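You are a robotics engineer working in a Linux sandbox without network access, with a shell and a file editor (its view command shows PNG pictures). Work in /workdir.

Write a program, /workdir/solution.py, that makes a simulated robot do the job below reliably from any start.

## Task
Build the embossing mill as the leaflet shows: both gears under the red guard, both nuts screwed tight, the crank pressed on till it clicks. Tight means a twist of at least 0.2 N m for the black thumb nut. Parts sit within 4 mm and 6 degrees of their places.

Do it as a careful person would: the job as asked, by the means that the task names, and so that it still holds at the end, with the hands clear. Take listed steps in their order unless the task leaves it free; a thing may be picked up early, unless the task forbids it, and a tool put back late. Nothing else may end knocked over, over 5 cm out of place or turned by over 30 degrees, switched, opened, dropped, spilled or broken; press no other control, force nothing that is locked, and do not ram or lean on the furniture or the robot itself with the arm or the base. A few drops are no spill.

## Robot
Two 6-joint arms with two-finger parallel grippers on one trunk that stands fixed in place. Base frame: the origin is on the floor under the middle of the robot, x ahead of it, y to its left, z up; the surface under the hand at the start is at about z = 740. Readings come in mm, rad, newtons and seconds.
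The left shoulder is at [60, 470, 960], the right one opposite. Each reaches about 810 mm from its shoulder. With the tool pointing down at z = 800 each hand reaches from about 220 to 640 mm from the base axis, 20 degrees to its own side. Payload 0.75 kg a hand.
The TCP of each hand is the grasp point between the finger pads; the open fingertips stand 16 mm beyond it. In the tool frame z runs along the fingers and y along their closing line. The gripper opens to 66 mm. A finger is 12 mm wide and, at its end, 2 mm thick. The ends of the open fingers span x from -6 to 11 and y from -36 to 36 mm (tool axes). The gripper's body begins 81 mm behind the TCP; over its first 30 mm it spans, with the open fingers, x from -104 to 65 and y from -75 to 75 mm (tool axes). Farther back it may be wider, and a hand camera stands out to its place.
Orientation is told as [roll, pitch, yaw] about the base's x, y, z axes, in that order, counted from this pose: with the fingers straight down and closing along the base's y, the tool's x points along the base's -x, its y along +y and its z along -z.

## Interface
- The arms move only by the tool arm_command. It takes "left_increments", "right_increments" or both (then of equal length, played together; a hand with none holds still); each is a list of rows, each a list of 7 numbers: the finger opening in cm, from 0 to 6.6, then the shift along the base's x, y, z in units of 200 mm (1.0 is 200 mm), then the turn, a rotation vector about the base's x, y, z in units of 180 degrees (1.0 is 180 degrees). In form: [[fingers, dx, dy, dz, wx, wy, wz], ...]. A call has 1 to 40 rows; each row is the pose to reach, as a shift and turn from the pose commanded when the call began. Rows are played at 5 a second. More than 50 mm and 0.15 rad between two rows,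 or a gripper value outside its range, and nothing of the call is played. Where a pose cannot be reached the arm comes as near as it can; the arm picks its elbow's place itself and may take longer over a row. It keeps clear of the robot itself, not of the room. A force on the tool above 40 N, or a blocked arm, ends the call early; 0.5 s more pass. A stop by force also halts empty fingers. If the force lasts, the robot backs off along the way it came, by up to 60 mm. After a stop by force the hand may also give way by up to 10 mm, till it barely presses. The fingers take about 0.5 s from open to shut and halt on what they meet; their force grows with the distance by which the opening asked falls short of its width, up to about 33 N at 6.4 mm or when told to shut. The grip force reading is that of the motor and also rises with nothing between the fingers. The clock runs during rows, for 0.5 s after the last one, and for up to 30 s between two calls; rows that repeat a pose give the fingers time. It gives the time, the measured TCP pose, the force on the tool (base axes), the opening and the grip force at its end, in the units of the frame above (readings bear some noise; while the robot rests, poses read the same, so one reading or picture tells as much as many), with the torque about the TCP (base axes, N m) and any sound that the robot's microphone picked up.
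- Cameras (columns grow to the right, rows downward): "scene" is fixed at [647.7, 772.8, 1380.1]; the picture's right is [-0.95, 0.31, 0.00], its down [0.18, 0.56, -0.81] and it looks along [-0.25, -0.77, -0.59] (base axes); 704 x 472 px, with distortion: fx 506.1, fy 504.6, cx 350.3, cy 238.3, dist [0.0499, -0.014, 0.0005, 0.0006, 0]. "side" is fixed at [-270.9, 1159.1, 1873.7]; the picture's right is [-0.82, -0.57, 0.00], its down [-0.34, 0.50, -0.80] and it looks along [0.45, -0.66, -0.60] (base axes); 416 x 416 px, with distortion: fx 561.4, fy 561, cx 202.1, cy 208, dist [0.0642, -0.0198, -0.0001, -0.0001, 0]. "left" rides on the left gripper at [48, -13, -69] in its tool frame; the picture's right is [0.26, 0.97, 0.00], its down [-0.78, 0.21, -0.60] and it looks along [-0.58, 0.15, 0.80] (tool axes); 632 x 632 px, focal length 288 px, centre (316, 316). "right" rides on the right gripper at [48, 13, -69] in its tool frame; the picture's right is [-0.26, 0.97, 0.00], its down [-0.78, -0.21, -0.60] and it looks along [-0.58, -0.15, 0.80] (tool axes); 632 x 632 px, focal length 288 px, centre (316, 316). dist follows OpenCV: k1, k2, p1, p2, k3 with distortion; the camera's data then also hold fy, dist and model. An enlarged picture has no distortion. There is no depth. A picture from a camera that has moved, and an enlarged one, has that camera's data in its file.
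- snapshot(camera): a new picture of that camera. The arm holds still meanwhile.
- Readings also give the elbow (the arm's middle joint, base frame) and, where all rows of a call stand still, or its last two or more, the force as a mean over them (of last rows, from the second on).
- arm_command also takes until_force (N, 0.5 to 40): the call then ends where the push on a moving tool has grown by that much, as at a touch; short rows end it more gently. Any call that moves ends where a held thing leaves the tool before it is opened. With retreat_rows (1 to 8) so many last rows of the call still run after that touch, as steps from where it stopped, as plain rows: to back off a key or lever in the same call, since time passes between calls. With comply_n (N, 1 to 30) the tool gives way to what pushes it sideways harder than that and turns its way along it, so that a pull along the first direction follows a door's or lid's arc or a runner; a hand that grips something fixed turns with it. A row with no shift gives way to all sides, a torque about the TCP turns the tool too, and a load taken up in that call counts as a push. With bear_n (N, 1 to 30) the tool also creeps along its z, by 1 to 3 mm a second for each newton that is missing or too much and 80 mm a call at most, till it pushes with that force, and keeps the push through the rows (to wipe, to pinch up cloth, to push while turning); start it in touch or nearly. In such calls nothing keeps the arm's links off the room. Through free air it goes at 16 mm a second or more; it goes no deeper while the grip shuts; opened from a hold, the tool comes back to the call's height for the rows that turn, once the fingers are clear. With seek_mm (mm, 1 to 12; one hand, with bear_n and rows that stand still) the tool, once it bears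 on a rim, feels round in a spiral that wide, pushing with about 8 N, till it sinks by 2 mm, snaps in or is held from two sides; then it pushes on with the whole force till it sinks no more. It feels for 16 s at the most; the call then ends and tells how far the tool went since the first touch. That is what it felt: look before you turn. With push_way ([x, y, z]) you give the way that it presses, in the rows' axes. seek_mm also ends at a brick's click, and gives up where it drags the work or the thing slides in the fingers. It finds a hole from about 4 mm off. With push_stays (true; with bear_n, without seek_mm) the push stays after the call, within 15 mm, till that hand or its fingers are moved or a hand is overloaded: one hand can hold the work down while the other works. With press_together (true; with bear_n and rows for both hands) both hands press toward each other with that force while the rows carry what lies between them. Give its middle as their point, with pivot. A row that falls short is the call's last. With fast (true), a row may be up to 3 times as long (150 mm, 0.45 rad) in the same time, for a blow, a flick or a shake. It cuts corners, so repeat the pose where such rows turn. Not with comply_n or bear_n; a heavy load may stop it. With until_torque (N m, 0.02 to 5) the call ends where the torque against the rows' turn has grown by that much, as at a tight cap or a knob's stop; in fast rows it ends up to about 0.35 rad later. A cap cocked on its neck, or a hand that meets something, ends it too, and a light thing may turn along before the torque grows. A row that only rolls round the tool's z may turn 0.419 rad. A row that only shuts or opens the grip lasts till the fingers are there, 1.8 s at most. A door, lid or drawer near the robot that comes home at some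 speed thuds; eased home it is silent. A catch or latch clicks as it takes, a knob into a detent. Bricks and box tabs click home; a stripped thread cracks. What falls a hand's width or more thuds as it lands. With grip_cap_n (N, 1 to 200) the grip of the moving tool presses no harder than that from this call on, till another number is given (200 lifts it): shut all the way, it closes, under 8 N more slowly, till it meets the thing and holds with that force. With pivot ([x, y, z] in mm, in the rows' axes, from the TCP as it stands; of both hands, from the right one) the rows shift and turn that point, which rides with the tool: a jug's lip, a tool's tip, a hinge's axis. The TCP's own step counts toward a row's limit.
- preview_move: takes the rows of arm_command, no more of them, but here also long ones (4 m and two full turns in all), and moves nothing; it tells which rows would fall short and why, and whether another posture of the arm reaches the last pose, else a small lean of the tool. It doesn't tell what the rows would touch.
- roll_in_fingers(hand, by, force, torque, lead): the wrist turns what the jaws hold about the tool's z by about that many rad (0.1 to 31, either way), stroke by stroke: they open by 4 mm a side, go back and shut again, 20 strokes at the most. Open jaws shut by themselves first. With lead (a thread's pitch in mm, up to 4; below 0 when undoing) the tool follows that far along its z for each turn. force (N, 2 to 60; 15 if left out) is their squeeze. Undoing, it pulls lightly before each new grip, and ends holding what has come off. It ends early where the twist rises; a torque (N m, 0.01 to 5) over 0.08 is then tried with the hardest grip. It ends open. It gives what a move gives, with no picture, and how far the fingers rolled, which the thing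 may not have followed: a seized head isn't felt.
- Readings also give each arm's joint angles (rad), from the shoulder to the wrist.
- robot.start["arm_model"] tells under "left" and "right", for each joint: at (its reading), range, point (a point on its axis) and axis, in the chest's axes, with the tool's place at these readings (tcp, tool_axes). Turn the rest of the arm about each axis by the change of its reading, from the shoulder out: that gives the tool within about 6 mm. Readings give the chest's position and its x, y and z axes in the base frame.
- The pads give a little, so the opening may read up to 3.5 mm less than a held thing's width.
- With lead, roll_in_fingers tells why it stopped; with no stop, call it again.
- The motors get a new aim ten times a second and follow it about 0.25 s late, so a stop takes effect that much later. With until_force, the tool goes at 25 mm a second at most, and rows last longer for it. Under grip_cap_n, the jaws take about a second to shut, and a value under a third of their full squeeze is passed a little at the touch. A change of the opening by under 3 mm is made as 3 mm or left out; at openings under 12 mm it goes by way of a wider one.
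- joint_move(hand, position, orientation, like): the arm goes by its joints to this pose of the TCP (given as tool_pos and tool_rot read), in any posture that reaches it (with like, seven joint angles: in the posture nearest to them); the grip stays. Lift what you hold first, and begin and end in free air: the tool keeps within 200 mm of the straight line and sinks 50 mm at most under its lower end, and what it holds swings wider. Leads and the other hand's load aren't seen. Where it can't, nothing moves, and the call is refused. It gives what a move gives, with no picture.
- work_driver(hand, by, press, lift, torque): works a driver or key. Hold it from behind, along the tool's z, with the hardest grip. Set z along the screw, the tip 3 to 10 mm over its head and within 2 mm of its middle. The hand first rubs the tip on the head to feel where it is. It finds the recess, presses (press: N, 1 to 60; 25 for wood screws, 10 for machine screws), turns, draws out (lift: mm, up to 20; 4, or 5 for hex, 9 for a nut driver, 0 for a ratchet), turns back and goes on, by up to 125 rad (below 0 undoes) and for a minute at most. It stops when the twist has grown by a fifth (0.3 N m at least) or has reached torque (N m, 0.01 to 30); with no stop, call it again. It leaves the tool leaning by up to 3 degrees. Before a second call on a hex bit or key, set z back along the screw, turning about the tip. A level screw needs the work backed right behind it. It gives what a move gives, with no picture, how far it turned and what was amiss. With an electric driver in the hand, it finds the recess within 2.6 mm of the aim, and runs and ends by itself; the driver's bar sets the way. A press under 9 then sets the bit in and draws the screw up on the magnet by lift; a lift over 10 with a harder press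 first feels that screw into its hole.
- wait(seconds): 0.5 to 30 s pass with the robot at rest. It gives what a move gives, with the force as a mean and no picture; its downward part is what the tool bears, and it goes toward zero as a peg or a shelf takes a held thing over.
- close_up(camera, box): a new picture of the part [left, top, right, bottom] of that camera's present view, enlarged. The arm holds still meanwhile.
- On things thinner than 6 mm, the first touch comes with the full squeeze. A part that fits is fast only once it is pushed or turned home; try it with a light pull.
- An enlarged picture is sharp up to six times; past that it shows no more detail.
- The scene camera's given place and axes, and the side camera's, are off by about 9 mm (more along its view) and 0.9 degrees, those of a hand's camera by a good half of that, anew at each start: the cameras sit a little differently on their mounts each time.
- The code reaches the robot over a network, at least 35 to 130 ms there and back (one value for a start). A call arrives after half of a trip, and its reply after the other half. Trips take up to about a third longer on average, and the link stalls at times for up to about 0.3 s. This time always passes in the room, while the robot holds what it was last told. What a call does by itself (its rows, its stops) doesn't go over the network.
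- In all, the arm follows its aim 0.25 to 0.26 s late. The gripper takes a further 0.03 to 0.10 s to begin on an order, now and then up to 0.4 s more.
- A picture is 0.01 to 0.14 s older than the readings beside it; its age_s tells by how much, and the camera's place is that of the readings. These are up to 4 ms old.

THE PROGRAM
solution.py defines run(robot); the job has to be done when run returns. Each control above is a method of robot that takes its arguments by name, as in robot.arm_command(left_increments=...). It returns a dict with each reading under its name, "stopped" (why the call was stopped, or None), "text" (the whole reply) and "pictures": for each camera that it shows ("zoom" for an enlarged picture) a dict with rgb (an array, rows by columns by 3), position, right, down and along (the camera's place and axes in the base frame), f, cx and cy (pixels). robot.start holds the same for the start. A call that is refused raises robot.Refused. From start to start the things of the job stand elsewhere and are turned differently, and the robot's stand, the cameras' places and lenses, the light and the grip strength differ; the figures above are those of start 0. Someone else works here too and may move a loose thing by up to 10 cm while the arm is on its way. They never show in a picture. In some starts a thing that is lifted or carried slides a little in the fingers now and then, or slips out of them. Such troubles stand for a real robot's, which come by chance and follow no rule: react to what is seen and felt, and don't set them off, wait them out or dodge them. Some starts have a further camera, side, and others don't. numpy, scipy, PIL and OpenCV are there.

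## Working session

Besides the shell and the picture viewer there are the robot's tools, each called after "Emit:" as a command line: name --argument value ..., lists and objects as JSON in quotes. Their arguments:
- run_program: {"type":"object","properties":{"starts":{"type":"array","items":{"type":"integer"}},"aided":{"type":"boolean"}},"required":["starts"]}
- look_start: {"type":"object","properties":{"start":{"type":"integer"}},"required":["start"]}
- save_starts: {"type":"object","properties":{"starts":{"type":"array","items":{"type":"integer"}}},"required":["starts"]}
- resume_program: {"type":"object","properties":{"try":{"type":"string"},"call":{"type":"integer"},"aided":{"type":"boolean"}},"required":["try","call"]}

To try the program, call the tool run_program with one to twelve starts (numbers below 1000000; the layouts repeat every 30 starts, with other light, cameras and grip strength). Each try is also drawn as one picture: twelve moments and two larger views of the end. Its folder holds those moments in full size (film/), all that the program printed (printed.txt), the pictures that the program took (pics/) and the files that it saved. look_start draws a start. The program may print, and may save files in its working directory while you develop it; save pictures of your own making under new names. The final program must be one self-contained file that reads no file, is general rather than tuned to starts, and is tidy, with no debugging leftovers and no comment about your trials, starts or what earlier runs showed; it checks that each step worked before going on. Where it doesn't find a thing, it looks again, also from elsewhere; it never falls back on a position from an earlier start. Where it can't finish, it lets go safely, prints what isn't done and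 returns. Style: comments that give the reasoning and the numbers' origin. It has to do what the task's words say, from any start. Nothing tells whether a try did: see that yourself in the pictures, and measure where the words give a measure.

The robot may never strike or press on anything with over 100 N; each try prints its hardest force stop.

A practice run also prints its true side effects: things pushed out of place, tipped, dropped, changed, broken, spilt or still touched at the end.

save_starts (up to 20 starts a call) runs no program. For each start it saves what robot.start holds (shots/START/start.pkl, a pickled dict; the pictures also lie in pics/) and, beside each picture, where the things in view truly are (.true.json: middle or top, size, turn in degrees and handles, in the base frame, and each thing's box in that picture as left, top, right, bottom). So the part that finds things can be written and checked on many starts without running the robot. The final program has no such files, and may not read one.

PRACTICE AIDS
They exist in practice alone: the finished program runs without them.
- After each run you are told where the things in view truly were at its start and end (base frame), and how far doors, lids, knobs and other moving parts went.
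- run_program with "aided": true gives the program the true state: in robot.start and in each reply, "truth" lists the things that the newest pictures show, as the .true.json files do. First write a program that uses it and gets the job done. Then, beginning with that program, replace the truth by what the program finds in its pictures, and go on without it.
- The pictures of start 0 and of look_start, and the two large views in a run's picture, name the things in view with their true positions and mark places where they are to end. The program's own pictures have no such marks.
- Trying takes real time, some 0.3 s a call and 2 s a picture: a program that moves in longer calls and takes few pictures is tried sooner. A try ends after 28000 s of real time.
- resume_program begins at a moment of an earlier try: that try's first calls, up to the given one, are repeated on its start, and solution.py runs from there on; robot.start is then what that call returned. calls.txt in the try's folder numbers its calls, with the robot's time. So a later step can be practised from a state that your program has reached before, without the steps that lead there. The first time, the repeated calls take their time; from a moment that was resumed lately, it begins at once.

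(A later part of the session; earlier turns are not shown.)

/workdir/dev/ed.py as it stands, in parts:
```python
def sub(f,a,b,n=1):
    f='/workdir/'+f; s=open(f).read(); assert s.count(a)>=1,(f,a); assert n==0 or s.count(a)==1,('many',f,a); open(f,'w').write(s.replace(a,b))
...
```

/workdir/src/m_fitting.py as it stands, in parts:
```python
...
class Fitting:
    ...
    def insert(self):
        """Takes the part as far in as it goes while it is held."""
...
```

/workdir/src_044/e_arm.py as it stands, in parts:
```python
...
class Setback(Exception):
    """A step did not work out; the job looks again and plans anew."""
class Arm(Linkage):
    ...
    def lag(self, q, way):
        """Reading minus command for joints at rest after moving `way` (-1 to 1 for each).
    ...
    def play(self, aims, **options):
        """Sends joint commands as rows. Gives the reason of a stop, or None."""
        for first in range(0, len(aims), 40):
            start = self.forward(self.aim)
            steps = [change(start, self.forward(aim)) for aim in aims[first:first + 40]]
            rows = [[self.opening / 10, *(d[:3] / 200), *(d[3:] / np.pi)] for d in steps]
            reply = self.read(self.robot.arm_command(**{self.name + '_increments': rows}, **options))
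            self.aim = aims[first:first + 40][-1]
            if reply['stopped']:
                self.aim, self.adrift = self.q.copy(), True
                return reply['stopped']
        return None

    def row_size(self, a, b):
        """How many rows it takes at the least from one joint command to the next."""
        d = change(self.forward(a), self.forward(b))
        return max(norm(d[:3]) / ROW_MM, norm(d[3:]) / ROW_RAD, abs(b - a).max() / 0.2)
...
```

```bash
cd /workdir && cat src/i_planning.py && sed -n 140,230p src/m_fitting.py
```

```text
# ----------------------------------------------------------------------------------------
# Choosing grips. A part goes straight to its seat if one grip serves at both ends; if not, it
# is put down on the way, nearer or turned over, and gripped anew. Costs are in units of risk,
# weighed by judgement: one more grip counts 2.
# ----------------------------------------------------------------------------------------

REGRIP = 2.0
BACK_OFF = 30.0         # the last stretch before a grip is straight along the fingers
HAND_HULL = np.vstack([FINGERS[side].corners + Y * side * 20 for side in (1, -1)] + [PALM.corners])


def strain(arm, tools):
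    """The cost of working with the tool at these poses; infinite where it cannot."""
    costs = np.full(tools.shape[:-2], np.inf)
    steep = np.argwhere(-tools[..., 2, 2] > np.cos(58 * DEG))
    for first in range(0, len(steep), 4000):        # in lots, to spare memory
        index = tuple(steep[first:first + 4000].T)
        T = tools[index]
        q = np.nan_to_num(arm.solve(T))
        tilt = np.arccos(-T[:, 2, 2].clip(-1, 1))
        # Near full stretch the elbow (bent 1.15 rad at 540 mm, 0.45 at 600) hardly steers the hand.
        cost = 6 * (1.15 - q[:, 2]).clip(0, None) ** 2 + 1.2 * tilt ** 2 + 0.1 * q[:, 3] ** 2 + 0.01 * q[:, 5] ** 2
        # Far out and low down it is the shoulder's stop that limits the reach, so it is used in full.
        cost += 12 * (q[:, 1] - arm.high[1] + 0.12).clip(0, None)
        fine = (((q > arm.low + 0.1) & (q < arm.high - (0.1, 0.02, 0.1, 0.1, 0.1, 0.1))).all(1)
                & (q[:, 2] > 0.42) & (q[:, 2] < 2.6) & (q[:, 4] > 0.25) & (abs(q[:, 3]) < 1.7))
        hull = HAND_HULL @ np.swapaxes(T[fine, :3, :3], 1, 2) + T[fine, None, :3, 3]
        room = furniture_clearance(hull)
        cost[fine] += 0.04 * (15 - room[:, -len(PALM.corners):].min(1, initial=FAR)).clip(0, None)
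        fine[fine] = room.min(1, initial=FAR) > 0
        costs[index] = np.where(fine, cost, np.inf)
    return costs


def backed(T, mm):
    return shifted(T, -mm * T[:3, 2])


def by_the_tips(point, R, tip_x=TIP_X):
    """The tool's pose that has the fingertips at this point."""
    return pose(point, R) @ pose((-tip_x, 0, -TIP_Z))


def lifted(T, d):
    T = T.copy()
    T[..., :3, 3] += d
    return T


def lifting(arm, tools):
    """The strain of taking a thing up, or putting it down, at these poses."""
    return np.maximum(strain(arm, tools), strain(arm, lifted(tools, UP * 40)))


def crowding(room):
    """The cost of passing things by so little; the hand's place is good to about 1.5 mm."""
    return np.inf if room < 0.5 else 0.12 * max(4.5 - room, 0) ** 2


def best_opening(T, width, things):
    """(cost, opening) for coming in to a grip: wide is surer, unless it is crowded."""
    options = []
    for spare, cost in ((14, 0.0), (7, 0.4)):
        gap = min(width + spare, FULL_GAP)
        room = hand_clearance(T, gap, things)
        for back in (12, BACK_OFF) if room > 0.5 else ():
            room = min(room, hand_clearance(shifted(T, -back * T[:3, 2]), gap, things))
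        options.append((cost + crowding(room), gap))
        if options[0][0] < 0.4:
            break
    return min(options)


def grounded(thing, things):
    """Its pose, lifted out of the mat or table into which the readings' errors may have sunk it."""
    corners = thing.corners()
    sunk = -clearance(corners, np.zeros(len(corners)), [other for other in things if not other.kind])
    return shifted(thing.T, UP * np.clip(sunk, 0, 5))


def likeness(tools, failures):
    """The cost of turning the hand as in an attempt that failed: 1, and half of it 17 degrees off."""
    return sum(np.exp(8 * ((tools[..., :3, :3] * R).sum((-1, -2)) - 3)) for R in failures)


def pick_costs(arm, thing, things):
    """For each grip the cost of taking a thing up from where it lies."""
    kind = thing.kind
    tools = grounded(thing, things) @ kind.grips
    costs = lifting(arm, tools) + kind.costs
    costs[np.isinf(strain(arm, lifted(tools, -BACK_OFF * tools[:, :3, 2])))] = np.inf
    for g in np.flatnonzero(costs < np.inf):
        costs[g] += best_opening(tools[g], kind.widths[g], things)[0]
    tips = apply_each(kind.grips, (TIP_X, 0, TIP_Z))
    for g in thing.blocked:         # what stopped the fingers there will also stop those of similar grips
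        costs += 2 * ((abs(kind.grips[:, :3, 1] @ kind.grips[g, :3, 1]) > 0.7)
                      & (np.linalg.norm(tips - tips[g], axis=1) < 20))
    return costs + likeness(tools, thing.failed)


def leaning_strain(arm, tools):
    """Leaned toward the robot, the camera can come down behind the edge of its stand."""
    eyes = apply_each(tools, arm.mount[:3, 3])
    sights = eyes[..., None, :] + (tools[..., :3, 3] - eyes)[..., None, :] * np.linspace(0, 0.6, 7)[:, None] - 15 * UP
    return 0.3 * strain(arm, tools) + 0.1 * (12 - furniture_clearance(sights).min(-1)).clip(0, None)


def seat_costs(arm, seat, base, things):
    """For each grip the least cost of fitting the part, and the part's pose in the mill for it."""
    kind = seat.kind
    goals = np.array([seat.T @ pose(R=R) for R in kind.turns])
    out = base[:3, :3] @ seat.way
    tools = lifted((base @ goals)[:, None] @ kind.grips, out * seat.early)
    costs = 1.5 * np.maximum(strain(arm, tools),
                             strain(arm, lifted(tools, base[:3, :3] @ seat.outset - out * seat.early)))
    if kind.name == 'nut':
        costs[tools[..., 2, 2] > -0.999] = np.inf
        # The wrist should have room for a first stroke.
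        costs += 0.3 * (np.nan_to_num(arm.solve(tools))[..., 5] * arm.sign + 1).clip(0, None)
    if kind.name == 'crank':
        costs[:, kind.costs > 0] = np.inf
    if seat.foot:
        # From outside, the camera sees down the part's side, and so where its foot is.
        sight = unit(apply_each(tools, arm.mount[:3, 3]) - (base @ seat.T)[:3, 3])
        costs += 3 * (0.45 - sight @ base[:3, :3] @ seat.outward).clip(0, None)
        costs += np.minimum(*(leaning_strain(arm, (base @ seat.leaning(side) @ goals)[:, None] @ kind.grips)
                              for side in seat.sides))
    costs += 0.5 * likeness(tools, seat.failed)
    known = {}
    for s, g in np.argwhere(costs < np.inf):
        key = tuple(tools[s, g].round(2).ravel())
        if key not in known:
            known[key] = crowding(hand_clearance(tools[s, g], kind.widths[g] + 5, things) + 1)
        costs[s, g] += known[key] + kind.costs[g]
    return costs.min(0), goals[costs.argmin(0)]


def lying_places(kind, spots):
    return [kind.resting(down, k * np.pi / 8, (*spot, TABLE_Z))
            for spot in spots for down in kind.stands for k in range(16)]


def free_spots(arms, things, radius):
    """Bare places on the table for a part: a few for each arm, and one that both can reach."""
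    ground = Ground(things)
    grid = np.stack(np.meshgrid(np.arange(270, 560, 10.0), np.arange(-450, 451, 10.0)), -1).reshape(-1, 2)
    room = ground.room(grid) * on_table(grid, things)
    grid, room = grid[room > radius + 12], room[room > radius + 12]
    reach = [np.linalg.norm(grid - arm.shoulder[:2], axis=1) for arm in arms]
    spots = []
    for miss, count in [(abs(r - 400) / 4, 4) for r in reach] + [(np.maximum(*reach), 1)]:
        merit = np.minimum(room, 110) - miss
        for _ in range(count if len(grid) else 0):
            spots.append(grid[merit.argmax()])
            merit = np.where(np.linalg.norm(grid - spots[-1], axis=1) < 70, -np.inf, merit)
    return spots


class Step:
    """Which arm takes the part by which grip, and the pose to bring it to."""

    def __init__(self, cost, arm, grip, goal, final):
        self.cost, self.arm, self.grip, self.goal, self.final = cost, arm, grip, goal, final


def plan(arms, thing, seat, base, things, keep_free=()):
    """The first step of the cheapest way to its seat (without one: to a free spot), or None."""
    kind, others = thing.kind, [other for other in things if other is not thing]
    picks = np.array([pick_costs(arm, thing, others) for arm in arms])
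    best = None
    if seat:
        ends, goals = map(np.array, zip(*[seat_costs(arm, seat, base, others) for arm in arms]))
        a, g = np.unravel_index((picks + ends).argmin(), picks.shape)
        best = Step(picks[a, g] + ends[a, g], arms[a], g, goals[a, g], True)
    places = lying_places(kind, free_spots(arms, others + list(keep_free), kind.shape.radius))
    if places and not (best and best.cost < REGRIP + 0.5):
        lots = np.reshape(places, (-1, 16, 1, 4, 4))
        stages = np.array([np.vstack([lifting(arm, lot @ kind.grips) for lot in lots]) for arm in arms]) + kind.costs
        checked = np.zeros(stages.shape, bool)
        for _ in range(300):
            # Backward from the seat: the cost of all that is left once the part lies at each place.
            left, chains = ends if seat else np.zeros_like(picks), []
            for _ in range(3 if seat else 1):
                onward = stages + left[:, None]
                lying = onward.min((0, 2)) + REGRIP
                chains.append((onward, stages + lying[:, None]))
                left = chains[-1][1].min(1)
            totals = np.array([picks + down.min(1) for _, down in chains])
            k, a, g = np.unravel_index(totals.argmin(), totals.shape)
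            if not totals[k, a, g] < (best.cost if best else np.inf):
                break
            step = Step(totals[k, a, g], arms[a], g, places[chains[k][1][a, :, g].argmin()], False)
            used = []
            for onward, down in chains[k::-1]:
                p = down[a, :, g].argmin()
                used.append((a, p, g))
                a, g = np.unravel_index(onward[:, p].argmin(), picks.shape)
                used.append((a, p, g))
            # Room for the hand takes long to work out, so only the grips of this series get it.
            hoped = step.cost
            for a, p, g in {index for index in used if not checked[index]}:
                extra = best_opening(places[p] @ kind.grips[g], kind.widths[g], others)[0]
                checked[a, p, g] = True
                stages[a, p, g] += extra
                step.cost += extra
            best = step if not best or step.cost < best.cost else best
            if best.cost < hoped + 0.4:
                break
    return best if best and best.cost < np.inf else None
            aimed = self.arm.solve(self.tool(leaned(5)))
            self.measure('LEANED')
            self.arm.retrim(aimed)
            miss = apply((self.part - leaned(5)) @ inv(self.goal), self.seat.corner(side))
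            note('     corner', offset, miss, (self.arm.q - aimed) * 1000)
            if abs(miss[:2]).max() < 1.6 + 0.2 * tries:
                break
        self.move([leaned(height) for height in (3, 1, -1, -3, -4)])

    def hook(self, side):
        """Bears down on the dipped corner and draws it to both walls, aiming 2 mm beyond them.
        False if it is not in the socket. A corner on the deck reads up to 1.2 mm below it."""
        R, drawn = self.mill[:3, :3], False
        self.arm.resistance = UP * BEARING_N
        for _ in range(5):
            self.measure('HOOK')
            point, (along, out, over) = self.lower_corner(side)
            note('     low', np.array([along, out, over]))
            if over > -1.2 and max(along, out) > -0.5:
                return False
            if drawn and (over < -4.5 or (over < -2.2 and min(along, out) > -1.5)):
                break
            drawn = over < -1.2
            self.arm.sway(point, [-1.5 * UP] + [R @ self.seat.outward * (2 - out), R @ side * (2 - along)] * int(drawn))
        return drawn

    def tip_in(self):
        """The sockets have sharp rims and only 0.3 mm of play. So the part is leaned till one
        corner of its foot hangs 3 mm lower than the next, that corner is dipped in and drawn into
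        the socket's own, and the part is stood up as it sinks. This forgives 3 mm each way."""
        arm, seat, others = self.arm, self.seat, self.hands.others(self.thing)

        def cost(side):
            T = self.tool(seat.leaning(side) @ self.goal)
            away = self.mill[:3, :3] @ side @ (T[:3, 3] - arm.shoulder) > 0     # reaching out, the hand tends to rise
            return 3 * leaning_strain(arm, T[None])[0] + crowding(hand_clearance(T, arm.gap, others)) + 0.3 * away

        def stand_up(*steps):
            self.move([shifted(seat.leaning(side, *step) @ self.goal, offset * swing) for step in steps])

        side = min(seat.sides, key=cost)
        note('side', side, cost(side), cost(-side))
        # Pictures tell least well how far the part has swung between the fingers, so later
        # tries aim to one side and the other.
        swing = unit(np.cross((self.goal @ inv(arm.hold))[:3, 1], UP))
        for offset in (0, 0, 0, 2.5, -2.5):
            self.poise(side, offset * swing)
            hooked = self.hook(side)
            if hooked:
                arm.resistance = BEARING_N * (UP - 0.4 * self.mill[:3, :3] @ (seat.outward + side))
                stand_up(*[(share, -1, 5 * share - 8.5) for share in np.arange(0.9, 0.25, -0.1)])
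            arm.resistance = np.zeros(3)
            if hooked and self.measure('TIPPED') < seat.rise - 3 and norm(self.aside) < 3.5:
                stand_up((0.2, 0, -9), (0.1, 0, -11), (0, 0, -12), (0, 0, -13.5))
                self.measure('STOOD')
                return
        raise Setback('it does not go in')

    def lower(self, height):
        """Slides it on, a little farther than `height`, since the arm is soft."""
        for tries in range(3):
            if tries == 2 and self.height > height + 4 and self.may_feel:
                self.feel()
                self.measure('FELT')
            if self.height > height + 1.5:
                self.go(*np.linspace(self.height, height - 2, int((self.height - height) / 6) + 3)[1:])
                self.measure('LOWERED')
        # A foot that is over 4 mm into its socket only binds for as long as the hand holds it askew.
        if self.height > height + (7.5 if self.seat.foot else 6):
            raise Setback('it sticks on its way in')

    def insert(self):
        """Takes the part as far in as it goes while it is held."""
        name = self.seat.kind.name
        if name == 'nut':
            return self.enter(1.5)      # as far as the stud's tapered end lets it go without turning
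        if self.seat.foot:
            self.tip_in()
        else:
            self.enter(4.5)             # resting on a chamfer, it can be nearly 4 mm down
        if name in ('steel', 'brass'):
            self.lower(22)              # the drum is lined up anew before it sinks between the bearings
        return self.lower(self.seat.early)

    def back_out(self):
        """Straight out, as far as the arm can follow, and then to where the fitting began."""
        arm, mm = self.arm, max(self.seat.rise + 12 - self.height, 0)
        arm.resistance = np.zeros(3)
        out = arm.line(shifted(arm.tool(), self.mill[:3, :3] @ self.seat.way * mm), 8.0)
        arm.follow(np.vstack([out[~np.isnan(out).any(1)], self.outset]))
```

```bash
cd /workdir && cat src/h_room.py && cat /tmp/curve.py; grep -h "out of reach" runs/044_*/log.txt | head -5
```

```text
# ----------------------------------------------------------------------------------------
# The room: where things are, and how the hands keep clear of them.
# ----------------------------------------------------------------------------------------

STAND_X, STAND_Z = 175.0, 845.0     # the robot's own stand juts out over the table this far
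BACK_X, WALL_Y = 820.0, -600.0      # beyond these stand the leaflet's top and the walls
SHELF = (390.0, 535.0, 1125.0)      # the near upper corner of the shelf unit left of the table
MAT_Z, HOLDER_Z = TABLE_Z + 8, TABLE_Z + 22
STAND = Shape([box((40, STAND_X), (-250, 250), (TABLE_Z, STAND_Z))], (), 100.0)
FAR = 20.0                          # clearances above this are all the same to us


class Thing:
    """A part or a fixture; `cov` is how well its pose is known."""

    def __init__(self, shape, T, kind=None, cov=None):
        self.shape, self.T, self.kind, self.cov = shape, T, kind, cov
        self.fitted = None          # its pose in the mill's frame, once it is in the mill
        self.origin = T             # where it was last picked up
        self.lost = False           # it was not seen where it should be
        self.sureness = [0.0, 0.0]  # log odds that it is not end for end, and not back to front
        self.balked = []            # the ways in which it did not follow a shove
        self.failed = []            # the hand's turns in grips of it that came to nothing
        self.blocked = []           # its grips that something unseen kept the fingers from

    def centre(self):
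        return apply(self.T, self.shape.middle)

    def corners(self):
        return apply(self.T, self.shape.corners)


def furniture_clearance(P):
    x, y, z = P[..., 0], P[..., 1], P[..., 2]
    return np.minimum.reduce([z - TABLE_Z, BACK_X - x, y - WALL_Y, np.maximum(x - STAND_X, z - STAND_Z),
                              np.maximum.reduce([SHELF[0] - x, SHELF[1] - y, z - SHELF[2]])])


def on_table(points, things):
    """Which points are well within the table, whose left end lies about 200 mm beyond the mats."""
    y = np.vstack([thing.corners() for thing in things if not thing.kind] + [STAND.corners])[:, 1]
    return (points[..., 1] < y.max() + 130) & (points[..., 1] > y.min())


def clearance(points, slack, things):
    """The least room between these points (less each one's slack) and the things or furniture."""
    least = min((furniture_clearance(points) - slack).min(), FAR)
    low, high = points.min(0) - FAR, points.max(0) + FAR
    for thing in things:
        centre, shape = thing.centre(), thing.shape
        if norm(centre - centre.clip(low, high)) < shape.radius:
            P = apply(inv(thing.T), points)
            near = (np.maximum(shape.low - P, P - shape.high).max(1) < least + slack)
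            if near.any():
                least = min(least, (shape.distance(P[near]) - slack[near]).min())
    return float(least)


def hand_clearance(T, gap, things):
    return clearance(apply(T, hand_points(gap)), HAND_SLACK, things)


def arm_clearance(arm, q, things):
    """Of the hand, the forearm (35 mm thick each way) and what the hand holds."""
    T = arm.tool(q)
    elbow, wrist = arm.frames(q)[2][2:4]
    points = [apply(T, hand_points(arm.gap)), np.linspace(elbow, wrist, 12)]
    if arm.held:
        points.append(apply(T @ arm.hold, arm.held.shape.skin))
    slack = np.r_[HAND_SLACK, [35.0] * 12, np.zeros(len(points[-1]) if arm.held else 0)]
    return clearance(np.vstack(points), slack, [thing for thing in things if thing is not arm.held])


def raised(q, angle):
    """The shoulder lifts the hand, and the wrist keeps it level as far as its range goes."""
    return q + np.array([0, -angle, 0, 0, min(angle * np.cos(q[3]), max(2.05 - q[4], 0)), 0])


def climb(arm, q, top):
    """Readings that take the hand up to this height: straight up at first, if it reaches, and
    then by the shoulder, which gives about 450 mm for each radian."""
    T = arm.tool(q)
    above = arm.solve(shifted(T, UP * min(top - T[2, 3], 70)))
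    stops = [above] if above[2] > 0.4 and above[4] < 2.1 and abs(above - q).max() < 0.6 else [q]
    return stops + [raised(stops[0], (top - arm.tool(stops[0])[2, 3]) / 450)]


def sidestep(arm, q, things):
    """Readings up to 40 mm to one side, where there is the most room."""
    steps = arm.solve(np.array([shifted(arm.tool(q), np.r_[way, 15]) for way in circle(40.0, sides=8)]))
    return max([q] + [step for step in steps if abs(step - q).max() < 0.5],
               key=lambda step: arm_clearance(arm, step, things))


def ways(arm, goal, things):
    """Series of joint readings that lead to `goal`, the shorter ones first."""
    yield [goal]
    for aside in (False, True):
        first, last = (sidestep(arm, q, things) if aside else q for q in (arm.q, goal))
        for inward, rise in itertools.product((False, True), (40, 90, 160, 230)):
            top = max(arm.tool()[2, 3], arm.tool(goal)[2, 3]) + rise
            up, down = [first] + climb(arm, first, top), climb(arm, last, top)[::-1] + [last]
            # A wrist that turns sweeps wide, and has the most room over the middle of the table.
            waist = max(first[0], last[0], 0.6)
            yield up + [np.r_[waist, q[1:]] for q in (up[-1], down[0]) if inward] + down + [goal]


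def route(arm, goal, things):
    """The shortest way to `goal` that keeps clear, or else the clearest. Near its ends it need
    not be much clearer than they are."""
    ends = [(q, arm_clearance(arm, q, things)) for q in (arm.q, goal)]
    least, clearest = FAR - 10, None
    for stops in ways(arm, goal, things):
        short = 0.0
        for q in np.vstack([np.linspace(a, b, int(4 * arm.row_size(a, b)) + 2)[1:]
                            for a, b in zip([arm.q] + stops, stops)]):
            needed = min(FAR - 2, *(room - 1 + 10 * max(arm.row_size(q, end) - 1.5, 0) for end, room in ends))
            short = max(short, needed - arm_clearance(arm, q, things))
            if short > least:
                break
        if short < least - 1 or short == 0:
            least, clearest = short, stops
        if least < 1.5:
            break
    if least > 0: note('   NARROW', least, [room for _, room in ends])
    if not clearest:
        raise Setback('there is no clear way')
    return clearest


CELL, CORNER, CELLS = 2.0, np.array([100.0, -650.0]), (400, 650)     # a grid over the table
GROUND_POINTS = np.insert(np.indices(CELLS).transpose(1, 2, 0) * CELL + CORNER, 2, MAT_Z, 2)


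def ground_mask(groups):
    """The cells within the outline of any of these groups of points, seen from above."""
    mask = np.zeros(CELLS, np.uint8)
    for points in groups:
        cells = ((points[:, 1::-1] - CORNER[::-1]) / CELL).round().astype(np.int32)
        cv2.fillConvexPoly(mask, cv2.convexHull(cells), 1)
    return mask > 0


def at_cells(grid, points):
    cells = ((points[..., :2] - CORNER) / CELL).round().astype(int).clip(0, np.array(CELLS) - 1)
    return grid[cells[..., 0], cells[..., 1]]


class Ground:
    """How far each point of the table is from the nearest of these things."""

    def __init__(self, things):
        free = ~ground_mask(thing.corners() for thing in things)
        self.distances = cv2.distanceTransform(free.astype(np.uint8), cv2.DIST_L2, 5).clip(0, 1000) * CELL

    def room(self, points):
        return at_cells(self.distances, points)
exec(open('/workdir/dev/off.py').read())
np.set_printoptions(precision=1,suppress=True,linewidth=200)
print(len(FINGER_SKIN[1]),len(PALM_SKIN),len(KINDS['table'].grips))
for run in ('runs/044_start291','runs/044_start277'):
    ck=[c for c,n in cks(run) if n=='guard'][0]; job=load_ck(run,ck)
    print(run,job.calibration.place)
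    for x in (275,285,295,305,315,325,335,345,355):
        job.calibration.place[0]=x; job.place_mill(); fixed=job.fixed_things(); row=[]
        for seat in job.seats[-3:]+[job.seats[k] for k in (0,1,2,8,9,10,11)]:
            things=[t for t in fixed if t.fitted is None or job.seats.index([s for s in job.seats if s.thing is t][0])<job.seats.index(seat)]
            c=np.array([seat_costs(a,seat,job.base.T,things)[0] for a in job.arms])
            row.append(f'{seat.kind.name[:3]} {c[0].min():.1f}/{c[1].min():.1f}'+(f'({(c<2.5).sum()})' if seat.kind.name=='table' else ''))
        print(x,'  '.join(row))
846     SAID arm_command left hand out of reach, approached as far as the arm can: row 7 (row 7: the arm would meet the robot's body; short by 4.0 mm and 0.017 rad) 
862     SAID arm_command left hand out of reach, approached as far as the arm can: row 4 (row 4: the arm would meet the robot's body; short by 4.0 mm and 0.0 rad) 
878     SAID arm_command left hand out of reach, approached as far as the arm can: row 2 (row 2: the arm would meet the robot's body; short by 4.0 mm and 0.017 rad) 
880     SAID arm_command left hand out of reach, approached as far as the arm can: row 5 (row 5: the arm would meet the robot's body; short by 4.0 mm and 0.0 rad) 
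882     SAID arm_command left hand out of reach, approached as far as the arm can: row 2 (row 2: the arm would meet the robot's body; short by 9.0 mm and 0.035 rad) 
```

```bash
cd /workdir && grep -c "out of reach" runs/04[1-4]_*/log.txt | grep -v ":0"; grep -h "out of reach" runs/04[1-4]_*/log.txt | sed -e 's/.*(row [0-9]*: //' | cut -c1-100 | sort | uniq -c | sort -rn | head -40; grep -n "def hand_points" -A12 src/*.py | cut -c1-170; grep -n "FINGER_SKIN\|PALM_SKIN\|HAND_SLACK" src/*.py | cut -c1-170
```

```text
runs/042_start266/log.txt:1
runs/043_start283/log.txt:2
runs/044_start279/log.txt:7
runs/044_start291/log.txt:10
      4 the arm would meet the robot's body; short by 13.0 mm and 0.035 rad) 
      3 the arm would meet the robot's body; short by 4.0 mm and 0.0 rad) 
      2 the arm would meet the robot's body; short by 4.0 mm and 0.017 rad) 
      2 the arm would meet the robot's body; short by 3.0 mm and 0.0 rad) 
      2 the arm would meet the robot's body; short by 23.0 mm and 0.105 rad) 
      1 the arm would meet the robot's body; short by 9.0 mm and 0.035 rad) 
      1 the arm would meet the robot's body; short by 5.0 mm and 0.0 rad) 
      1 the arm would meet the robot's body; short by 15.0 mm and 0.07 rad) 
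      1 the arm would meet the robot's body; short by 12.0 mm and 0.035 rad) 
      1 509 SETBACK out of reach  @fill>bring>bring>fit>screw>screw>stroke>follow
      1 451 SETBACK out of reach  @fill>bring>fit>insert>enter>go>move>follow
      1 450 FIT out of reach 
src/g_kinds.py:12:def hand_points(gap):
src/g_kinds.py-13-    return np.vstack([FINGER_SKIN[1] + Y * gap / 2, FINGER_SKIN[-1] - Y * gap / 2, PALM_SKIN])
src/g_kinds.py-14-
src/g_kinds.py-15-
src/g_kinds.py-16-def pinches(line, point, width, depth, cost=0.0, low=False, tip_x=TIP_X, sides=32):
src/g_kinds.py-17-    """Grips that close along `line` on `point`, the tips `depth` beyond it, from every side.
src/g_kinds.py-18-
src/g_kinds.py-19-    On a `low` part, slanting grips go less deep, for a corner of the tips then hangs lower.
src/g_kinds.py-20-    """
src/g_kinds.py-21-    first = unit(np.cross(line, Y if abs(line[1]) < 1e-6 else X if abs(line[0]) < 1e-6 else UP))
src/g_kinds.py-22-    grips = []
src/g_kinds.py-23-    for k in range(sides):
src/g_kinds.py-24-        along = rot_exp(line * 2 * np.pi * k / sides) @ first
src/g_kinds.py:6:FINGER_SKIN = {side: shape.skin for side, shape in FINGERS.items()}
src/g_kinds.py:7:PALM_SKIN = PALM.skin[np.unique(np.floor(PALM.skin / 11), axis=0, return_index=True)[1]]
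src/g_kinds.py:9:HAND_SLACK = (0.06 * (TIP_Z - np.vstack([FINGER_SKIN[1], FINGER_SKIN[-1], PALM_SKIN])[:, 2]) - 1).clip(0, 6)
src/g_kinds.py:13:    return np.vstack([FINGER_SKIN[1] + Y * gap / 2, FINGER_SKIN[-1] - Y * gap / 2, PALM_SKIN])
src/h_room.py:60:    return clearance(apply(T, hand_points(gap)), HAND_SLACK, things)
src/h_room.py:70:    slack = np.r_[HAND_SLACK, [35.0] * 12, np.zeros(len(points[-1]) if arm.held else 0)]
```

```bash
cd /workdir && sed -n 1,140p src/m_fitting.py; sed -n 230,330p src/m_fitting.py
```

```text
# ----------------------------------------------------------------------------------------
# Fitting a held part. One picture shows both the part and the mill, so their relative pose is
# known to about 0.2 mm. The arm itself lands within 1 to 2 mm; what is left of that is taken
# up by the parts' chamfers or by feeling round.
# ----------------------------------------------------------------------------------------

BEARING_N = 4.5     # the arm gives 1 mm a newton, so this keeps a part down through its misses


class Fitting:
    """Heights count from the seat, against the way in which the part goes in."""

    def __init__(self, hands, arm, seat, goal):
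        self.hands, self.arm, self.seat, self.goal = hands, arm, seat, goal
        self.thing = arm.held
        # Feeling round would cock a nut, and swing the crank or a tall part in the fingers.
        self.may_feel = seat.kind.name not in ('nut', 'crank') and not seat.foot
        self.part, self.height = shifted(goal, seat.outset), seat.rise + 25
        hands.travel(arm, hands.base.T @ self.part @ inv(arm.hold))
        self.outset = arm.q
        hands.see_held(arm)
        hands.check_base(arm)
        self.mill = hands.base.T        # as this hand's readings have it just here
        last = self.tool(shifted(goal, seat.way * seat.early))
        note('room', strain(arm, last[None])[0], hand_clearance(last, arm.gap, hands.others(self.thing)))
        if strain(arm, last[None])[0] == np.inf or hand_clearance(last, arm.gap, hands.others(self.thing)) < -4:
            raise Setback('it sits too badly in the fingers')

    def tool(self, part):
        return self.mill @ part @ inv(self.arm.hold)

    def move(self, parts):
        """Takes the part through these poses in the mill."""
        return self.arm.follow(self.arm.solve(np.array([self.tool(part) for part in parts])))

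    def go(self, *heights):
        return self.move([shifted(self.goal, self.seat.way * h) for h in heights])

    def measure(self, tag=''):
        """Sees where the part is in the mill. Gives its height."""
        hands, arm, seat, B = self.hands, self.arm, self.seat, self.hands.base.T
        shape = self.thing.shape
        front = shape.corners[shape.corners @ seat.way < shape.low @ seat.way + 20]
        entry = apply(B @ shifted(self.goal, seat.way * seat.rise), front)
        view = close_view(arm, np.vstack([entry, apply(arm.tool() @ arm.hold, shape.corners)]), 18)
        if not hands.see_held(arm, view):
            raise Setback('it does not show in the fingers')
        lever = carry(B[:3, 3] - entry.mean(0))
        fit = refine(hands.base.shape, B, lever @ spread(1.2, 0.25) @ lever.T, view.camera(), view,
                     hands.in_the_way(view, hands.base))
        note('local', fit.score, fit.count, apply(fit.T @ inv(B), entry.mean(0)) - entry.mean(0), show=(view, hands.base.shape, inv(view.camera()) @ fit.T))
        if fit.score < 0.42:
            hands.check_base(arm)
        self.mill = fit.T if fit.score > 0.42 else hands.base.T
        self.part = inv(self.mill) @ arm.tool() @ arm.hold
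        off = change(self.goal, self.part)
        self.height = off[:3] @ seat.way
        self.aside = off[:3] - self.height * seat.way
        note('  ' + tag, self.aside, 'over entry', self.height - seat.rise, 'left', self.height, off[3:] / DEG, arm.force)
        return self.height

    def feel(self):
        """Bears lightly on the rim and feels round for the opening."""
        arm = self.arm
        rows = [[arm.opening / 10, 0, 0, 0, 0, 0, 0]] * 2
        arm.read(arm.robot.arm_command(**{arm.name + '_increments': rows}, bear_n=4, seek_mm=2,
                                       push_way=list(-self.mill[:3, :3] @ self.seat.way)))
        arm.rest()

    def hover(self, play):
        """Steps anew, from just outside the rim, till the part is lined up within `play` mm."""
        rim = self.seat.rise
        for tries in range(8):
            first = np.clip(self.height + 1.5, rim + 5, rim + 15)
            self.go(first, *np.linspace(first, rim + 3.5, 4))
            aimed = self.arm.solve(self.tool(shifted(self.goal, self.seat.way * (rim + 3.5))))
            if self.measure('HOVER') > rim + 0.5:
                self.arm.retrim(aimed)
                if abs(self.aside).max() < play * (1 + tries / 6):
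                    return

    def enter(self, depth):
        """Gets the part `depth` past the rim at which it first can touch."""
        rim = self.seat.rise
        for tries in range(6):
            if self.seat.kind.name == 'crank':
                self.hang_on()
            else:
                self.hover(self.seat.play)
                self.go(*np.arange(self.height - 1.5, rim - depth - 3, -1.5), rim - depth - 3)
            if self.is_in(depth, 'DOWN'):
                return
            if tries % 2 and self.may_feel:
                self.feel()
                if self.is_in(depth, 'FELT'):
                    return
        raise Setback('it does not go in')

    def is_in(self, depth, tag=''):
        height = self.measure(tag)
        if norm(self.aside) > 8:
            raise Setback('it has twisted in the fingers')
        return height < self.seat.rise - depth

    def hang_on(self):
        """The crank goes on level, and both the arm and the pictures get heights least right. So
        it bears lightly on the roller's end, too high and with its top leading, and is drawn
        down till its bore catches on the roller. Friction holds it back by some 4 mm."""
        goal, rim = self.goal, self.seat.rise

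        def leaned(share, above, height=0.0):
            return pose(goal[:3, 3] + (height, 0, above), rot_y(-10 * DEG * share) @ goal[:3, :3])

        try:
            self.goal = leaned(1, 2.5)
            self.hover(1.2)
        finally:
            self.goal = goal
        self.move([leaned(1, 2.5, rim + mm) for mm in (2, 1, 0)])
        self.arm.resistance = 0.6 * BEARING_N * self.mill[:3, 0]
        self.move([leaned(1, above, rim - 1) for above in np.arange(2, -7, -1)])
        self.move([leaned(share, -6 * share, rim - 6 + 5 * share) for share in np.arange(0.8, -0.1, -0.2)])
        self.arm.resistance = np.zeros(3)

    def lower_corner(self, side):
        """Where the foot's low corner is, and how far beyond its seat to that side, outward, and over the rim."""
        seat = self.seat
        at = apply(self.part @ inv(self.goal), seat.corner(side))
        return apply(self.mill, at), np.array([side, seat.outward, UP]) @ (at - seat.corner(side) - UP * seat.rise)

    def poise(self, side, offset):
        """Leans the part, with its low corner 5 mm over the socket and 4 mm within its walls."""
        def leaned(height):
            return shifted(self.seat.leaning(side, 1, 4, height) @ self.goal, offset)

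        for tries in range(5):
            start, way = self.part, change(self.part, leaned(10))
            self.move([nudge(start, way * t + np.r_[UP * 12 * t * (1 - t), 0, 0, 0]) for t in np.arange(1, 7) / 6]
                      + [leaned(7), leaned(5)])
            aimed = self.arm.solve(self.tool(leaned(5)))
```

```bash
cd /workdir && awk '$1>=840 && $1<=900' runs/044_start291/log.txt | cut -c1-190 | head -70; grep -n "def fit\b" -A42 src/*.py | cut -d- -f3- | cut -c1-150
```

```text
844 see table 0.72 153 [-0.1 -1.5 -0.6] [-1.5 -1.4  0.3] [310.9 247.6 737.7] #365
844 PLAN table 1.87 left True [310.1 248.5 767.7] [  0.0 -50.0   4.8] 
845 travel [-0.1  1.4  0.1] [ 2.1  3.2 -3.5  2.2  0.6 -3.7]  
846 see table 0.73 140 [-0.4  1.4  0.1] [ 2.3  2.1 -0.2] [310.5 249.0 737.8] #366
848 see table 0.68 158 [ 0.3 -0.4  0.7] [-0.4 -0.7  0.1] [310.8 248.5 738.4] #367
849 settle [-0.9  0.8 -1.3] [ 0.2  0.1 -0.4] [-1.1 -2.1 -3.4  2.4  2.8  3.3]  
850 gap 57.3 58.0 
852 held 0.69 10 [-1.7  0.4 -0.9] [-0.1 -0.1  0.3] 57.3 #368
853 travel [ 0.8 -0.5 -0.6] [ 1.5 -3.6  4.1 -0.6 -1.3 -1.8]  
854 held 0.67 0 [ 1.7 -0.7 -1.2] [0.5 1.1 0.5] 57.3 #369
855 base 0.75 104 #370
855 room 0.02 4.22 
855 side [-1.0 -0.0  0.0] 4.55 4.63 
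857 held 0.87 0 [-1.5  0.7  0.6] [-0.8 -1.4 -0.6] 57.3 #371
857 local 0.69 112 [ 0.8 -0.1  0.4] #372
857   LEANED [1.2 2.6 0.0] over entry 6.39 left 18.29 [14.3 -8.8  0.9] [-0.7  4.5 -3.1] 
857      corner [-0.0  0.0  0.0] [-3.5 -1.2 -2.0] [ 2.0 -3.1 10.1  0.7 -2.0  3.4] 
859 held 0.86 0 [0.0 0.1 0.0] [-0.1  0.0 -0.1] 57.3 #373
859 local 0.78 156 [ 0.9 -0.6  0.6] #374
859   LEANED [3.3 2.6 0.0] over entry 7.51 left 19.41 [12.9 -9.7  0.1] [ 0.7 -3.8 -1.3] 
859      corner [-0.0  0.0  0.0] [-1.4 -1.0 -0.9] [ 0.7 -0.6  3.1  1.4 -0.7  0.4] 
861 held 0.85 0 [-0.0 -0.0  0.0] [ 0.0 -0.0  0.0] 57.3 #375
861 local 0.66 111 [ 0.8 -0.7  0.4] #376
861   HOOK [5.2 3.9 0.0] over entry -0.04 left 11.86 [ 13.1 -10.0   0.0] [ 0.8 -4.6 -1.9] 
861      low [-5.5 -4.3 -3.6] 
863 held 0.92 0 [-1.5 -0.0  0.1] [ 0.4 -1.3  0.2] 57.3 #377
863 local 0.49 53 [ 0.6 -0.1  0.4] #378
863   HOOK [0.2 2.0 0.0] over entry -2.77 left 9.13 [14.2 -8.8 -0.5] [ 2.3  0.9 -3.5] 
863      low [-0.4 -2.5 -6.2] 
865 held 0.79 10 [-1.2 -0.2  0.2] [ 0.3 -1.1  0.1] 57.3 #379
865 local 0.74 158 [ 1.0 -0.0  0.4] #380
865   TIPPED [-0.2  1.9  0.0] over entry -5.35 left 6.55 [ 5.0 -1.4 -0.1] [ 2.6 -1.5 -2.0] 
867 held 0.71 0 [ 0.9 -0.0 -0.5] [-0.4  0.5 -0.2] 57.3 #381
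867 local 0.75 129 [ 1.4 -0.4 -0.1] #382
867   STOOD [0.1 0.6 0.0] over entry -12.68 left -0.78 [-0.4 -0.1  0.1] [  5.7 -10.4  -1.5] 
870 base 0.71 226 #383
871 see table 0.8 140 [ 0.7 -0.2 -1.1] [ 0.1  0.0 -0.1] [245.0  17.8 743.7] #384
871 SITS [0.2 0.7 0.0] 0.09 
871 CHECKPOINT table 1368.3 cpu 211 MB 285 
871 PLAN crank 0.8 right True [ 573.6 -410.4  760.1] [61.0  0.0 80.4] 
874 travel [-2.0  1.2 -2.9] [-3.6 -1.7 -7.4  2.4  4.0 -3.5]  
875 see crank 0.56 195 [-0.8 -1.2 -4.3] [-0.3 -1.5  0.1] [ 550.9 -378.9  755.9] #385
877 see crank 0.48 204 [0.7 0.2 0.7] [ 0.2 -1.8 -1.4] [ 551.6 -378.7  756.6] #386
878 settle [-1.7  0.2 -1.4] [ 0.2  0.4 -0.0] [ 0.8 -1.4 -3.2 -4.9 -1.9  3.0]  
879 gap 19.1 20.0 
881 held 0.68 10 [-1.2 -0.3 -0.3] [-1.0 -0.1  0.7] 19.1 #387
882 travel [1.7 0.8 1.9] [ 0.8  0.6  7.2  2.2 -3.7  2.9]  
883 held 0.67 0 [ 0.0  0.0 -0.2] [-0.2 -0.1 -0.0] 19.1 #388
884 base 0.81 59 #389
884 room 0.37 1.93 
886 held 0.66 0 [ 0.0  0.0 -0.1] [-0.1  0.0 -0.0] 19.1 #390
886 local 0.85 64 [-0.6 -0.1  0.2] #391
886   HOVER [0.0 0.1 1.5] over entry 3.49 left 15.49 [-0.0  0.1  0.1] [-6.5 -8.1 -3.0] 
888 held 0.69 0 [-0.0  0.0  0.1] [ 0.1  0.0 -0.0] 19.1 #392
888 local 0.86 66 [-0.2 -0.0 -0.2] #393
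888   HOVER [0.0 0.1 0.2] over entry 3.01 left 15.01 [0.2 0.1 0.1] [-1.1 -1.6 -3.3] 
892 held 0.72 0 [ 0.1  0.0 -0.1] [-0.1 -0.1 -0.1] 19.1 #394
892 local 0.86 94 [-0.2  0.3  0.0] #395
892   DOWN [ 0.0 -0.2  0.6] over entry -7.26 left 4.74 [0.6 0.3 0.3] [-6.7 -6.7 -7.7] 
894 held 0.72 0 [0.0 0.0 0.0] [-0.0  0.1 -0.0] 19.1 #396
894 local 0.83 111 [-0.2  0.4  0.1] #397
894   LOWERED [ 0.0 -0.2 -0.8] over entry -13.5 left -1.5 [-0.0 -0.1 -0.0] [ 4.0  4.0 -2.2] 
897 base 0.77 214 #398
898 see crank 0.51 206 [-0.7 -4.3 -0.1] [ 5.8  4.5 -1.3] [294.0 -45.1 820.3] #399
898 SITS [ 2.8 -0.7  0.0] 6.03 
src/o_job.py:275:    def fit(self, arm, seat, goal):
        """Puts the held part in its seat and lets go; a nut is screwed down first."""
        thing = arm.held
        for each in self.arms:
            each.clicks = 0
        seat.failed.append((self.base.T @ goal @ inv(arm.hold))[:3, :3])     # it only counts if there is a next time
        fitting = Fitting(self, arm, seat, goal)
        try:
            fitting.insert()
        except Setback as setback:
            note('FIT', setback)
            if arm.gap > EMPTY_GAP:     # if it has slipped out instead, it may have fallen into place
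                fitting.back_out()
                raise
        seat.thing, seat.fast, thing.fitted = thing, not any(seat.run), goal
        if seat.kind.name == 'nut' and arm.gap > EMPTY_GAP:
            arm.held = None
            return self.screw(arm, seat, fitting.height, True)
        if not seat.fast:
            thing.fitted = shifted(seat.T, seat.way * np.clip(fitting.height, *seat.run))
        self.let_go(arm)
        self.withdraw(arm, 30 + seat.rise)
        return self.place_mill()

    def screw(self, arm, seat, left, gripped):
        Screwing(self, arm, seat, left).screw(gripped)
        seat.fast = True
        self.withdraw(arm)

    def finish(self, seat):
        """Checks a part that has been put in its place, and makes it fast if it isn't yet."""
        self.check_seat(seat)
        if seat.fast:
            seat.done = True
        elif seat.kind.name == 'crank':
            press_crank(self, seat)
            seat.fast, seat.thing.fitted = True, pose(seat.T[:3, 3] - 5 * seat.way, seat.thing.fitted[:3, :3])
            self.park()
        else:
            above = by_the_tips(seat.thing.centre() + 30 * UP, DOWN)
            arm = min(self.arms, key=lambda arm: strain(arm, above[None])[0])
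            arm.opening = NUT_OPENING
            self.travel(arm, above)
```

```bash
cd /workdir && awk '$1>=836 && $1<=890' runs/044_start279/log.txt | grep -v "held\|local" | cut -c1-170 | head -60; grep -n "SAID.*out of reach" runs/044_start291/log.txt | cut -c1-60 | head -3
```

```text
839 travel [ 0.9 -0.3  0.4] [ 2.7  1.6 -1.2 -2.4  3.9  2.6]  
841 base 0.79 207 #314
841 room 0.08 2.85 
841 side [ 1.0  0.0 -0.0] inf inf 
843   LEANED [-5.3  5.1  0.0] over entry 7.92 left 19.82 [12.6 10.3 -0.0] [ 0.5 -5.4 -2.6] 
843      corner [ 0.0 -0.0  0.0] [-0.6  1.4 -0.6] [-2.3  3.7 -3.7 -0.3  2.0 -2.4] 
845   HOOK [-4.5  5.0  0.0] over entry 0.12 left 12.02 [13.1  9.6 -0.2] [-0.1  7.8 -4.0] 
845      low [-4.8 -5.4 -3.3] 
846     SAID arm_command left hand out of reach, approached as far as the arm can: row 7 (row 7: the arm would meet the robot's body; short by 4.0 mm and 0.017 rad) 
847   HOOK [-5.2  1.6  0.0] over entry -1.39 left 10.51 [13.2  9.8 -0.2] [-1.3 10.0  5.2] 
847      low [-5.5 -2.0 -4.9] 
849   TIPPED [-3.3 -0.7  0.0] over entry -2.22 left 9.68 [ 4.5  2.2 -0.1] [-1.7  7.1  8.3] 
851   LEANED [-15.8   5.7   0.0] over entry 0.07 left 11.97 [13.3 12.1  0.2] [-0.9  7.6 -4.2] 
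851      corner [ 0.0 -0.0  0.0] [-11.2   2.2  -8.9] [-4.5 18.8  1.6  2.3 21.7 -5.8] 
853   LEANED [-10.8   3.5   0.0] over entry 3.05 left 14.95 [12.8 11.6  0.2] [ 0.3 -2.2 -3.5] 
853      corner [ 0.0 -0.0  0.0] [-6.1  0.0 -5.7] [-1.4 17.2 -7.4  4.4 19.8 -4.3] 
855   LEANED [-10.0   4.2   0.0] over entry 3.01 left 14.91 [13.1 11.1 -0.0] [-0.5  5.6 -4.3] 
855      corner [ 0.0 -0.0  0.0] [-5.4  0.7 -5.7] [-0.6 10.3  4.0 -1.4  6.1 -0.2] 
857   LEANED [-7.1  3.3  0.0] over entry 6.7 left 18.6 [12.9 10.4  0.2] [ 0.2 -2.0 -3.0] 
857      corner [ 0.0 -0.0  0.0] [-2.4 -0.2 -1.9] [-1.1  3.2  1.5  3.1  5.3  1.2] 
859   LEANED [-6.9  4.1  0.0] over entry 6.57 left 18.47 [13.0 10.4 -0.0] [ 0.5 -7.0 -3.5] 
859      corner [ 0.0 -0.0  0.0] [-2.2  0.5 -2.0] [-0.3  4.7 -0.3 -0.7  4.7 -1.7] 
861   HOOK [-6.5  3.5  0.0] over entry -0.88 left 11.02 [13.0 10.3 -0.1] [ 1.0 -4.6 -3.0] 
861      low [-6.8 -3.9 -4.5] 
862     SAID arm_command left hand out of reach, approached as far as the arm can: row 4 (row 4: the arm would meet the robot's body; short by 4.0 mm and 0.0 rad) 
863   HOOK [-6.6  2.8  0.0] over entry -1.19 left 10.71 [13.1 10.4 -0.1] [0.3 9.7 5.4] 
863      low [-7.0 -3.2 -4.8] 
865   TIPPED [-6.9 -0.7  0.0] over entry -2.21 left 9.69 [ 4.2  2.9 -0.5] [-0.9  2.7  9.0] 
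867   LEANED [-20.4   6.1   0.0] over entry 0.84 left 12.74 [12.9 13.4  0.3] [-0.5  5.4 -2.6] 
867      corner [ 0.0 -0.0  0.0] [-15.9   2.7  -8.3] [-5.7 16.3  7.2  3.3 33.2 -8.0] 
869   LEANED [-17.9   5.7   0.0] over entry 1.3 left 13.2 [13.2 12.6  0.5] [ 0.5 -2.4 -3.8] 
869      corner [ 0.0 -0.0  0.0] [-13.3   2.3  -7.7] [-4.0 18.4  2.7  1.7 31.6 -3.1] 
871   LEANED [-18.5   6.4   0.0] over entry 1.91 left 13.81 [14.9 13.5  0.3] [-0.7  3.7 -4.3] 
871      corner [ 0.0 -0.0  0.0] [-14.0   3.0  -7.5] [-3.3 21.6 -1.2  4.2 36.7 -3.6] 
873   LEANED [-17.7   6.6   0.0] over entry 1.85 left 13.75 [14.4 13.7  0.2] [ 0.3 -1.9 -3.6] 
873      corner [ 0.0 -0.0  0.0] [-13.2   3.2  -7.5] [-2.3 18.1  1.4 -2.4 29.7 -2.6] 
875   LEANED [-16.2   4.7   0.0] over entry 1.69 left 13.59 [12.9 12.7  0.1] [ 0.3 -3.4 -2.6] 
875      corner [ 0.0 -0.0  0.0] [-11.6   1.2  -7.3] [-2.5 18.2 -1.3 -0.1 30.9 -6.0] 
877   HOOK [-14.5   6.3   0.0] over entry 1.2 left 13.1 [14.3 12.5  0.3] [0.0 0.2 1.7] 
877      low [-14.9  -6.9  -2.9] 
878     SAID arm_command left hand out of reach, approached as far as the arm can: row 2 (row 2: the arm would meet the robot's body; short by 4.0 mm and 0.017 rad) 
879   HOOK [-15.5   7.0   0.0] over entry 1.79 left 13.69 [15.1 12.8  0.3] [-1.7  5.0  9.4] 
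879      low [-15.9  -7.7  -2.5] 
880     SAID arm_command left hand out of reach, approached as far as the arm can: row 5 (row 5: the arm would meet the robot's body; short by 4.0 mm and 0.0 rad) 
881   HOOK [-30.4  11.6   0.0] over entry 3.14 left 15.04 [14.7 16.0  1.5] [-0.2 -6.0 17.6] 
881      low [-30.9 -12.5  -1.7] 
882     SAID arm_command left hand out of reach, approached as far as the arm can: row 2 (row 2: the arm would meet the robot's body; short by 9.0 mm and 0.035 rad) 
883   HOOK [-48.0  11.7   0.0] over entry 3.71 left 15.61 [13.4 19.3  1.7] [-7.1  3.3 20.4] 
883      low [-48.7 -12.6  -1.6] 
884     SAID arm_command left hand out of reach, approached as far as the arm can: row 1 (row 1: the arm would meet the robot's body; short by 23.0 mm and 0.105 rad) 
885   HOOK [-47.3  10.7   0.0] over entry 3.44 left 15.34 [12.3 18.2  2.3] [-6.8  2.6 20.4] 
885      low [-47.9 -11.7  -1.6] 
886     SAID arm_command left hand out of reach, approached as far as the arm can: row 1 (row 1: the arm would meet the robot's body; short by 23.0 mm and 0.105 rad) 
889 base 0.71 49 #361
889   TIPPED [-54.3   9.9   0.0] over entry 1.87 left 13.77 [ 6.4 13.5 -0.5] [-12.8   2.8  20.4] 
727:747     SAID arm_command left hand out of reach, approac
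732:749     SAID arm_command left hand out of reach, approac
764:765     SAID arm_command left hand out of reach, approac
```

```bash
cd /workdir && cat > /tmp/ed1.py <<'EOF'
import sys; sys.path.insert(0,'/workdir/dev')
from ed import *
sub('src/e_arm.py', """                self.aim, self.adrift = self.q.copy(), True
                return reply['stopped']
        return None
""", """                self.aim, self.adrift = self.q.copy(), True
                return reply['stopped']
            if 'out of reach' in reply['text']:     # the command then stays where the arm fell short
                self.aim, self.adrift = self.q - self.lag(self.q, 0), True
                raise Setback('the arm falls short')
        return None
""")
EOF
python3 /tmp/ed1.py; grep -n "adrift\|\.rest()\|Refused\|\.jump(" src/*.py | cut -c1-170; sed -n 1,14p src/g_kinds.py; grep -n "^FINGERS\|^PALM" -B3 -A8 src/c_models.py | cut -c1-170; grep -n "def apply_each" -A4 src/a_geometry.py
```

```text
src/e_arm.py:89:        self.adrift = False             # since a stop, the command is only known to some millimetres
src/e_arm.py:160:                self.aim, self.adrift = self.q.copy(), True
src/e_arm.py:163:                self.aim, self.adrift = self.q - self.lag(self.q, 0), True
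src/e_arm.py:196:        if not self.adrift:
src/e_arm.py:255:            self.rest()
src/e_arm.py:260:        self.jump(self.q - self.lag(self.q, 0))
src/e_arm.py:264:        self.aim, self.adrift, T = aim, False, self.forward(aim)
src/l_hands.py:50:            if self.busy.adrift:
src/l_hands.py:51:                self.busy.rest()
src/l_hands.py:59:            arm.jump(self.parking(arm))     # a stop of either hand resets both commands
src/l_hands.py:60:        if arm.adrift:
src/l_hands.py:61:            arm.rest()
src/m_fitting.py:68:        arm.rest()
src/n_fastening.py:59:            arm.rest()
src/n_fastening.py:127:        holder.rest()
src/o_job.py:26:        self.setbacks = (Setback, robot.Refused, ValueError, IndexError, cv2.error)
src/o_job.py:124:            arm.rest()
src/o_job.py:366:            arm.jump(self.parking(arm))
# ----------------------------------------------------------------------------------------
# How each kind of part can be gripped, how it can lie, and where it belongs.
# ----------------------------------------------------------------------------------------

X, Y = np.eye(3)[:2]
FINGER_SKIN = {side: shape.skin for side, shape in FINGERS.items()}
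PALM_SKIN = PALM.skin[np.unique(np.floor(PALM.skin / 11), axis=0, return_index=True)[1]]
# The room that each point of the hand is to keep: none at the tips, 6 mm from the palm on.
HAND_SLACK = (0.06 * (TIP_Z - np.vstack([FINGER_SKIN[1], FINGER_SKIN[-1], PALM_SKIN])[:, 2]) - 1).clip(0, 6)


def hand_points(gap):
    return np.vstack([FINGER_SKIN[1] + Y * gap / 2, FINGER_SKIN[-1] - Y * gap / 2, PALM_SKIN])

99-    return Wire(segments)
100-
101-
102:FINGERS = {side: finger_shape(side) for side in (1, -1)}
103-FINGER_EDGES = finger_edges()
104-# The rail, the motor and wrist, the block on the far side, and the hand camera on its stalk.
105:PALM = Shape([box((-24, 30), (-75, 75), (-104, -80)), box((-32, 30), (-32, 32), (-222, -104)),
106-              box((-105, -32), (-24, 24), (-140, -96)), box((30, 66), (-26, 26), (-94, -66))], (), 6.0)
76:def apply_each(poses, point):
77-    return poses[..., :3, :3] @ np.asarray(point, float) + poses[..., :3, 3]
78-
79-
80-def nudge(T, d):
```

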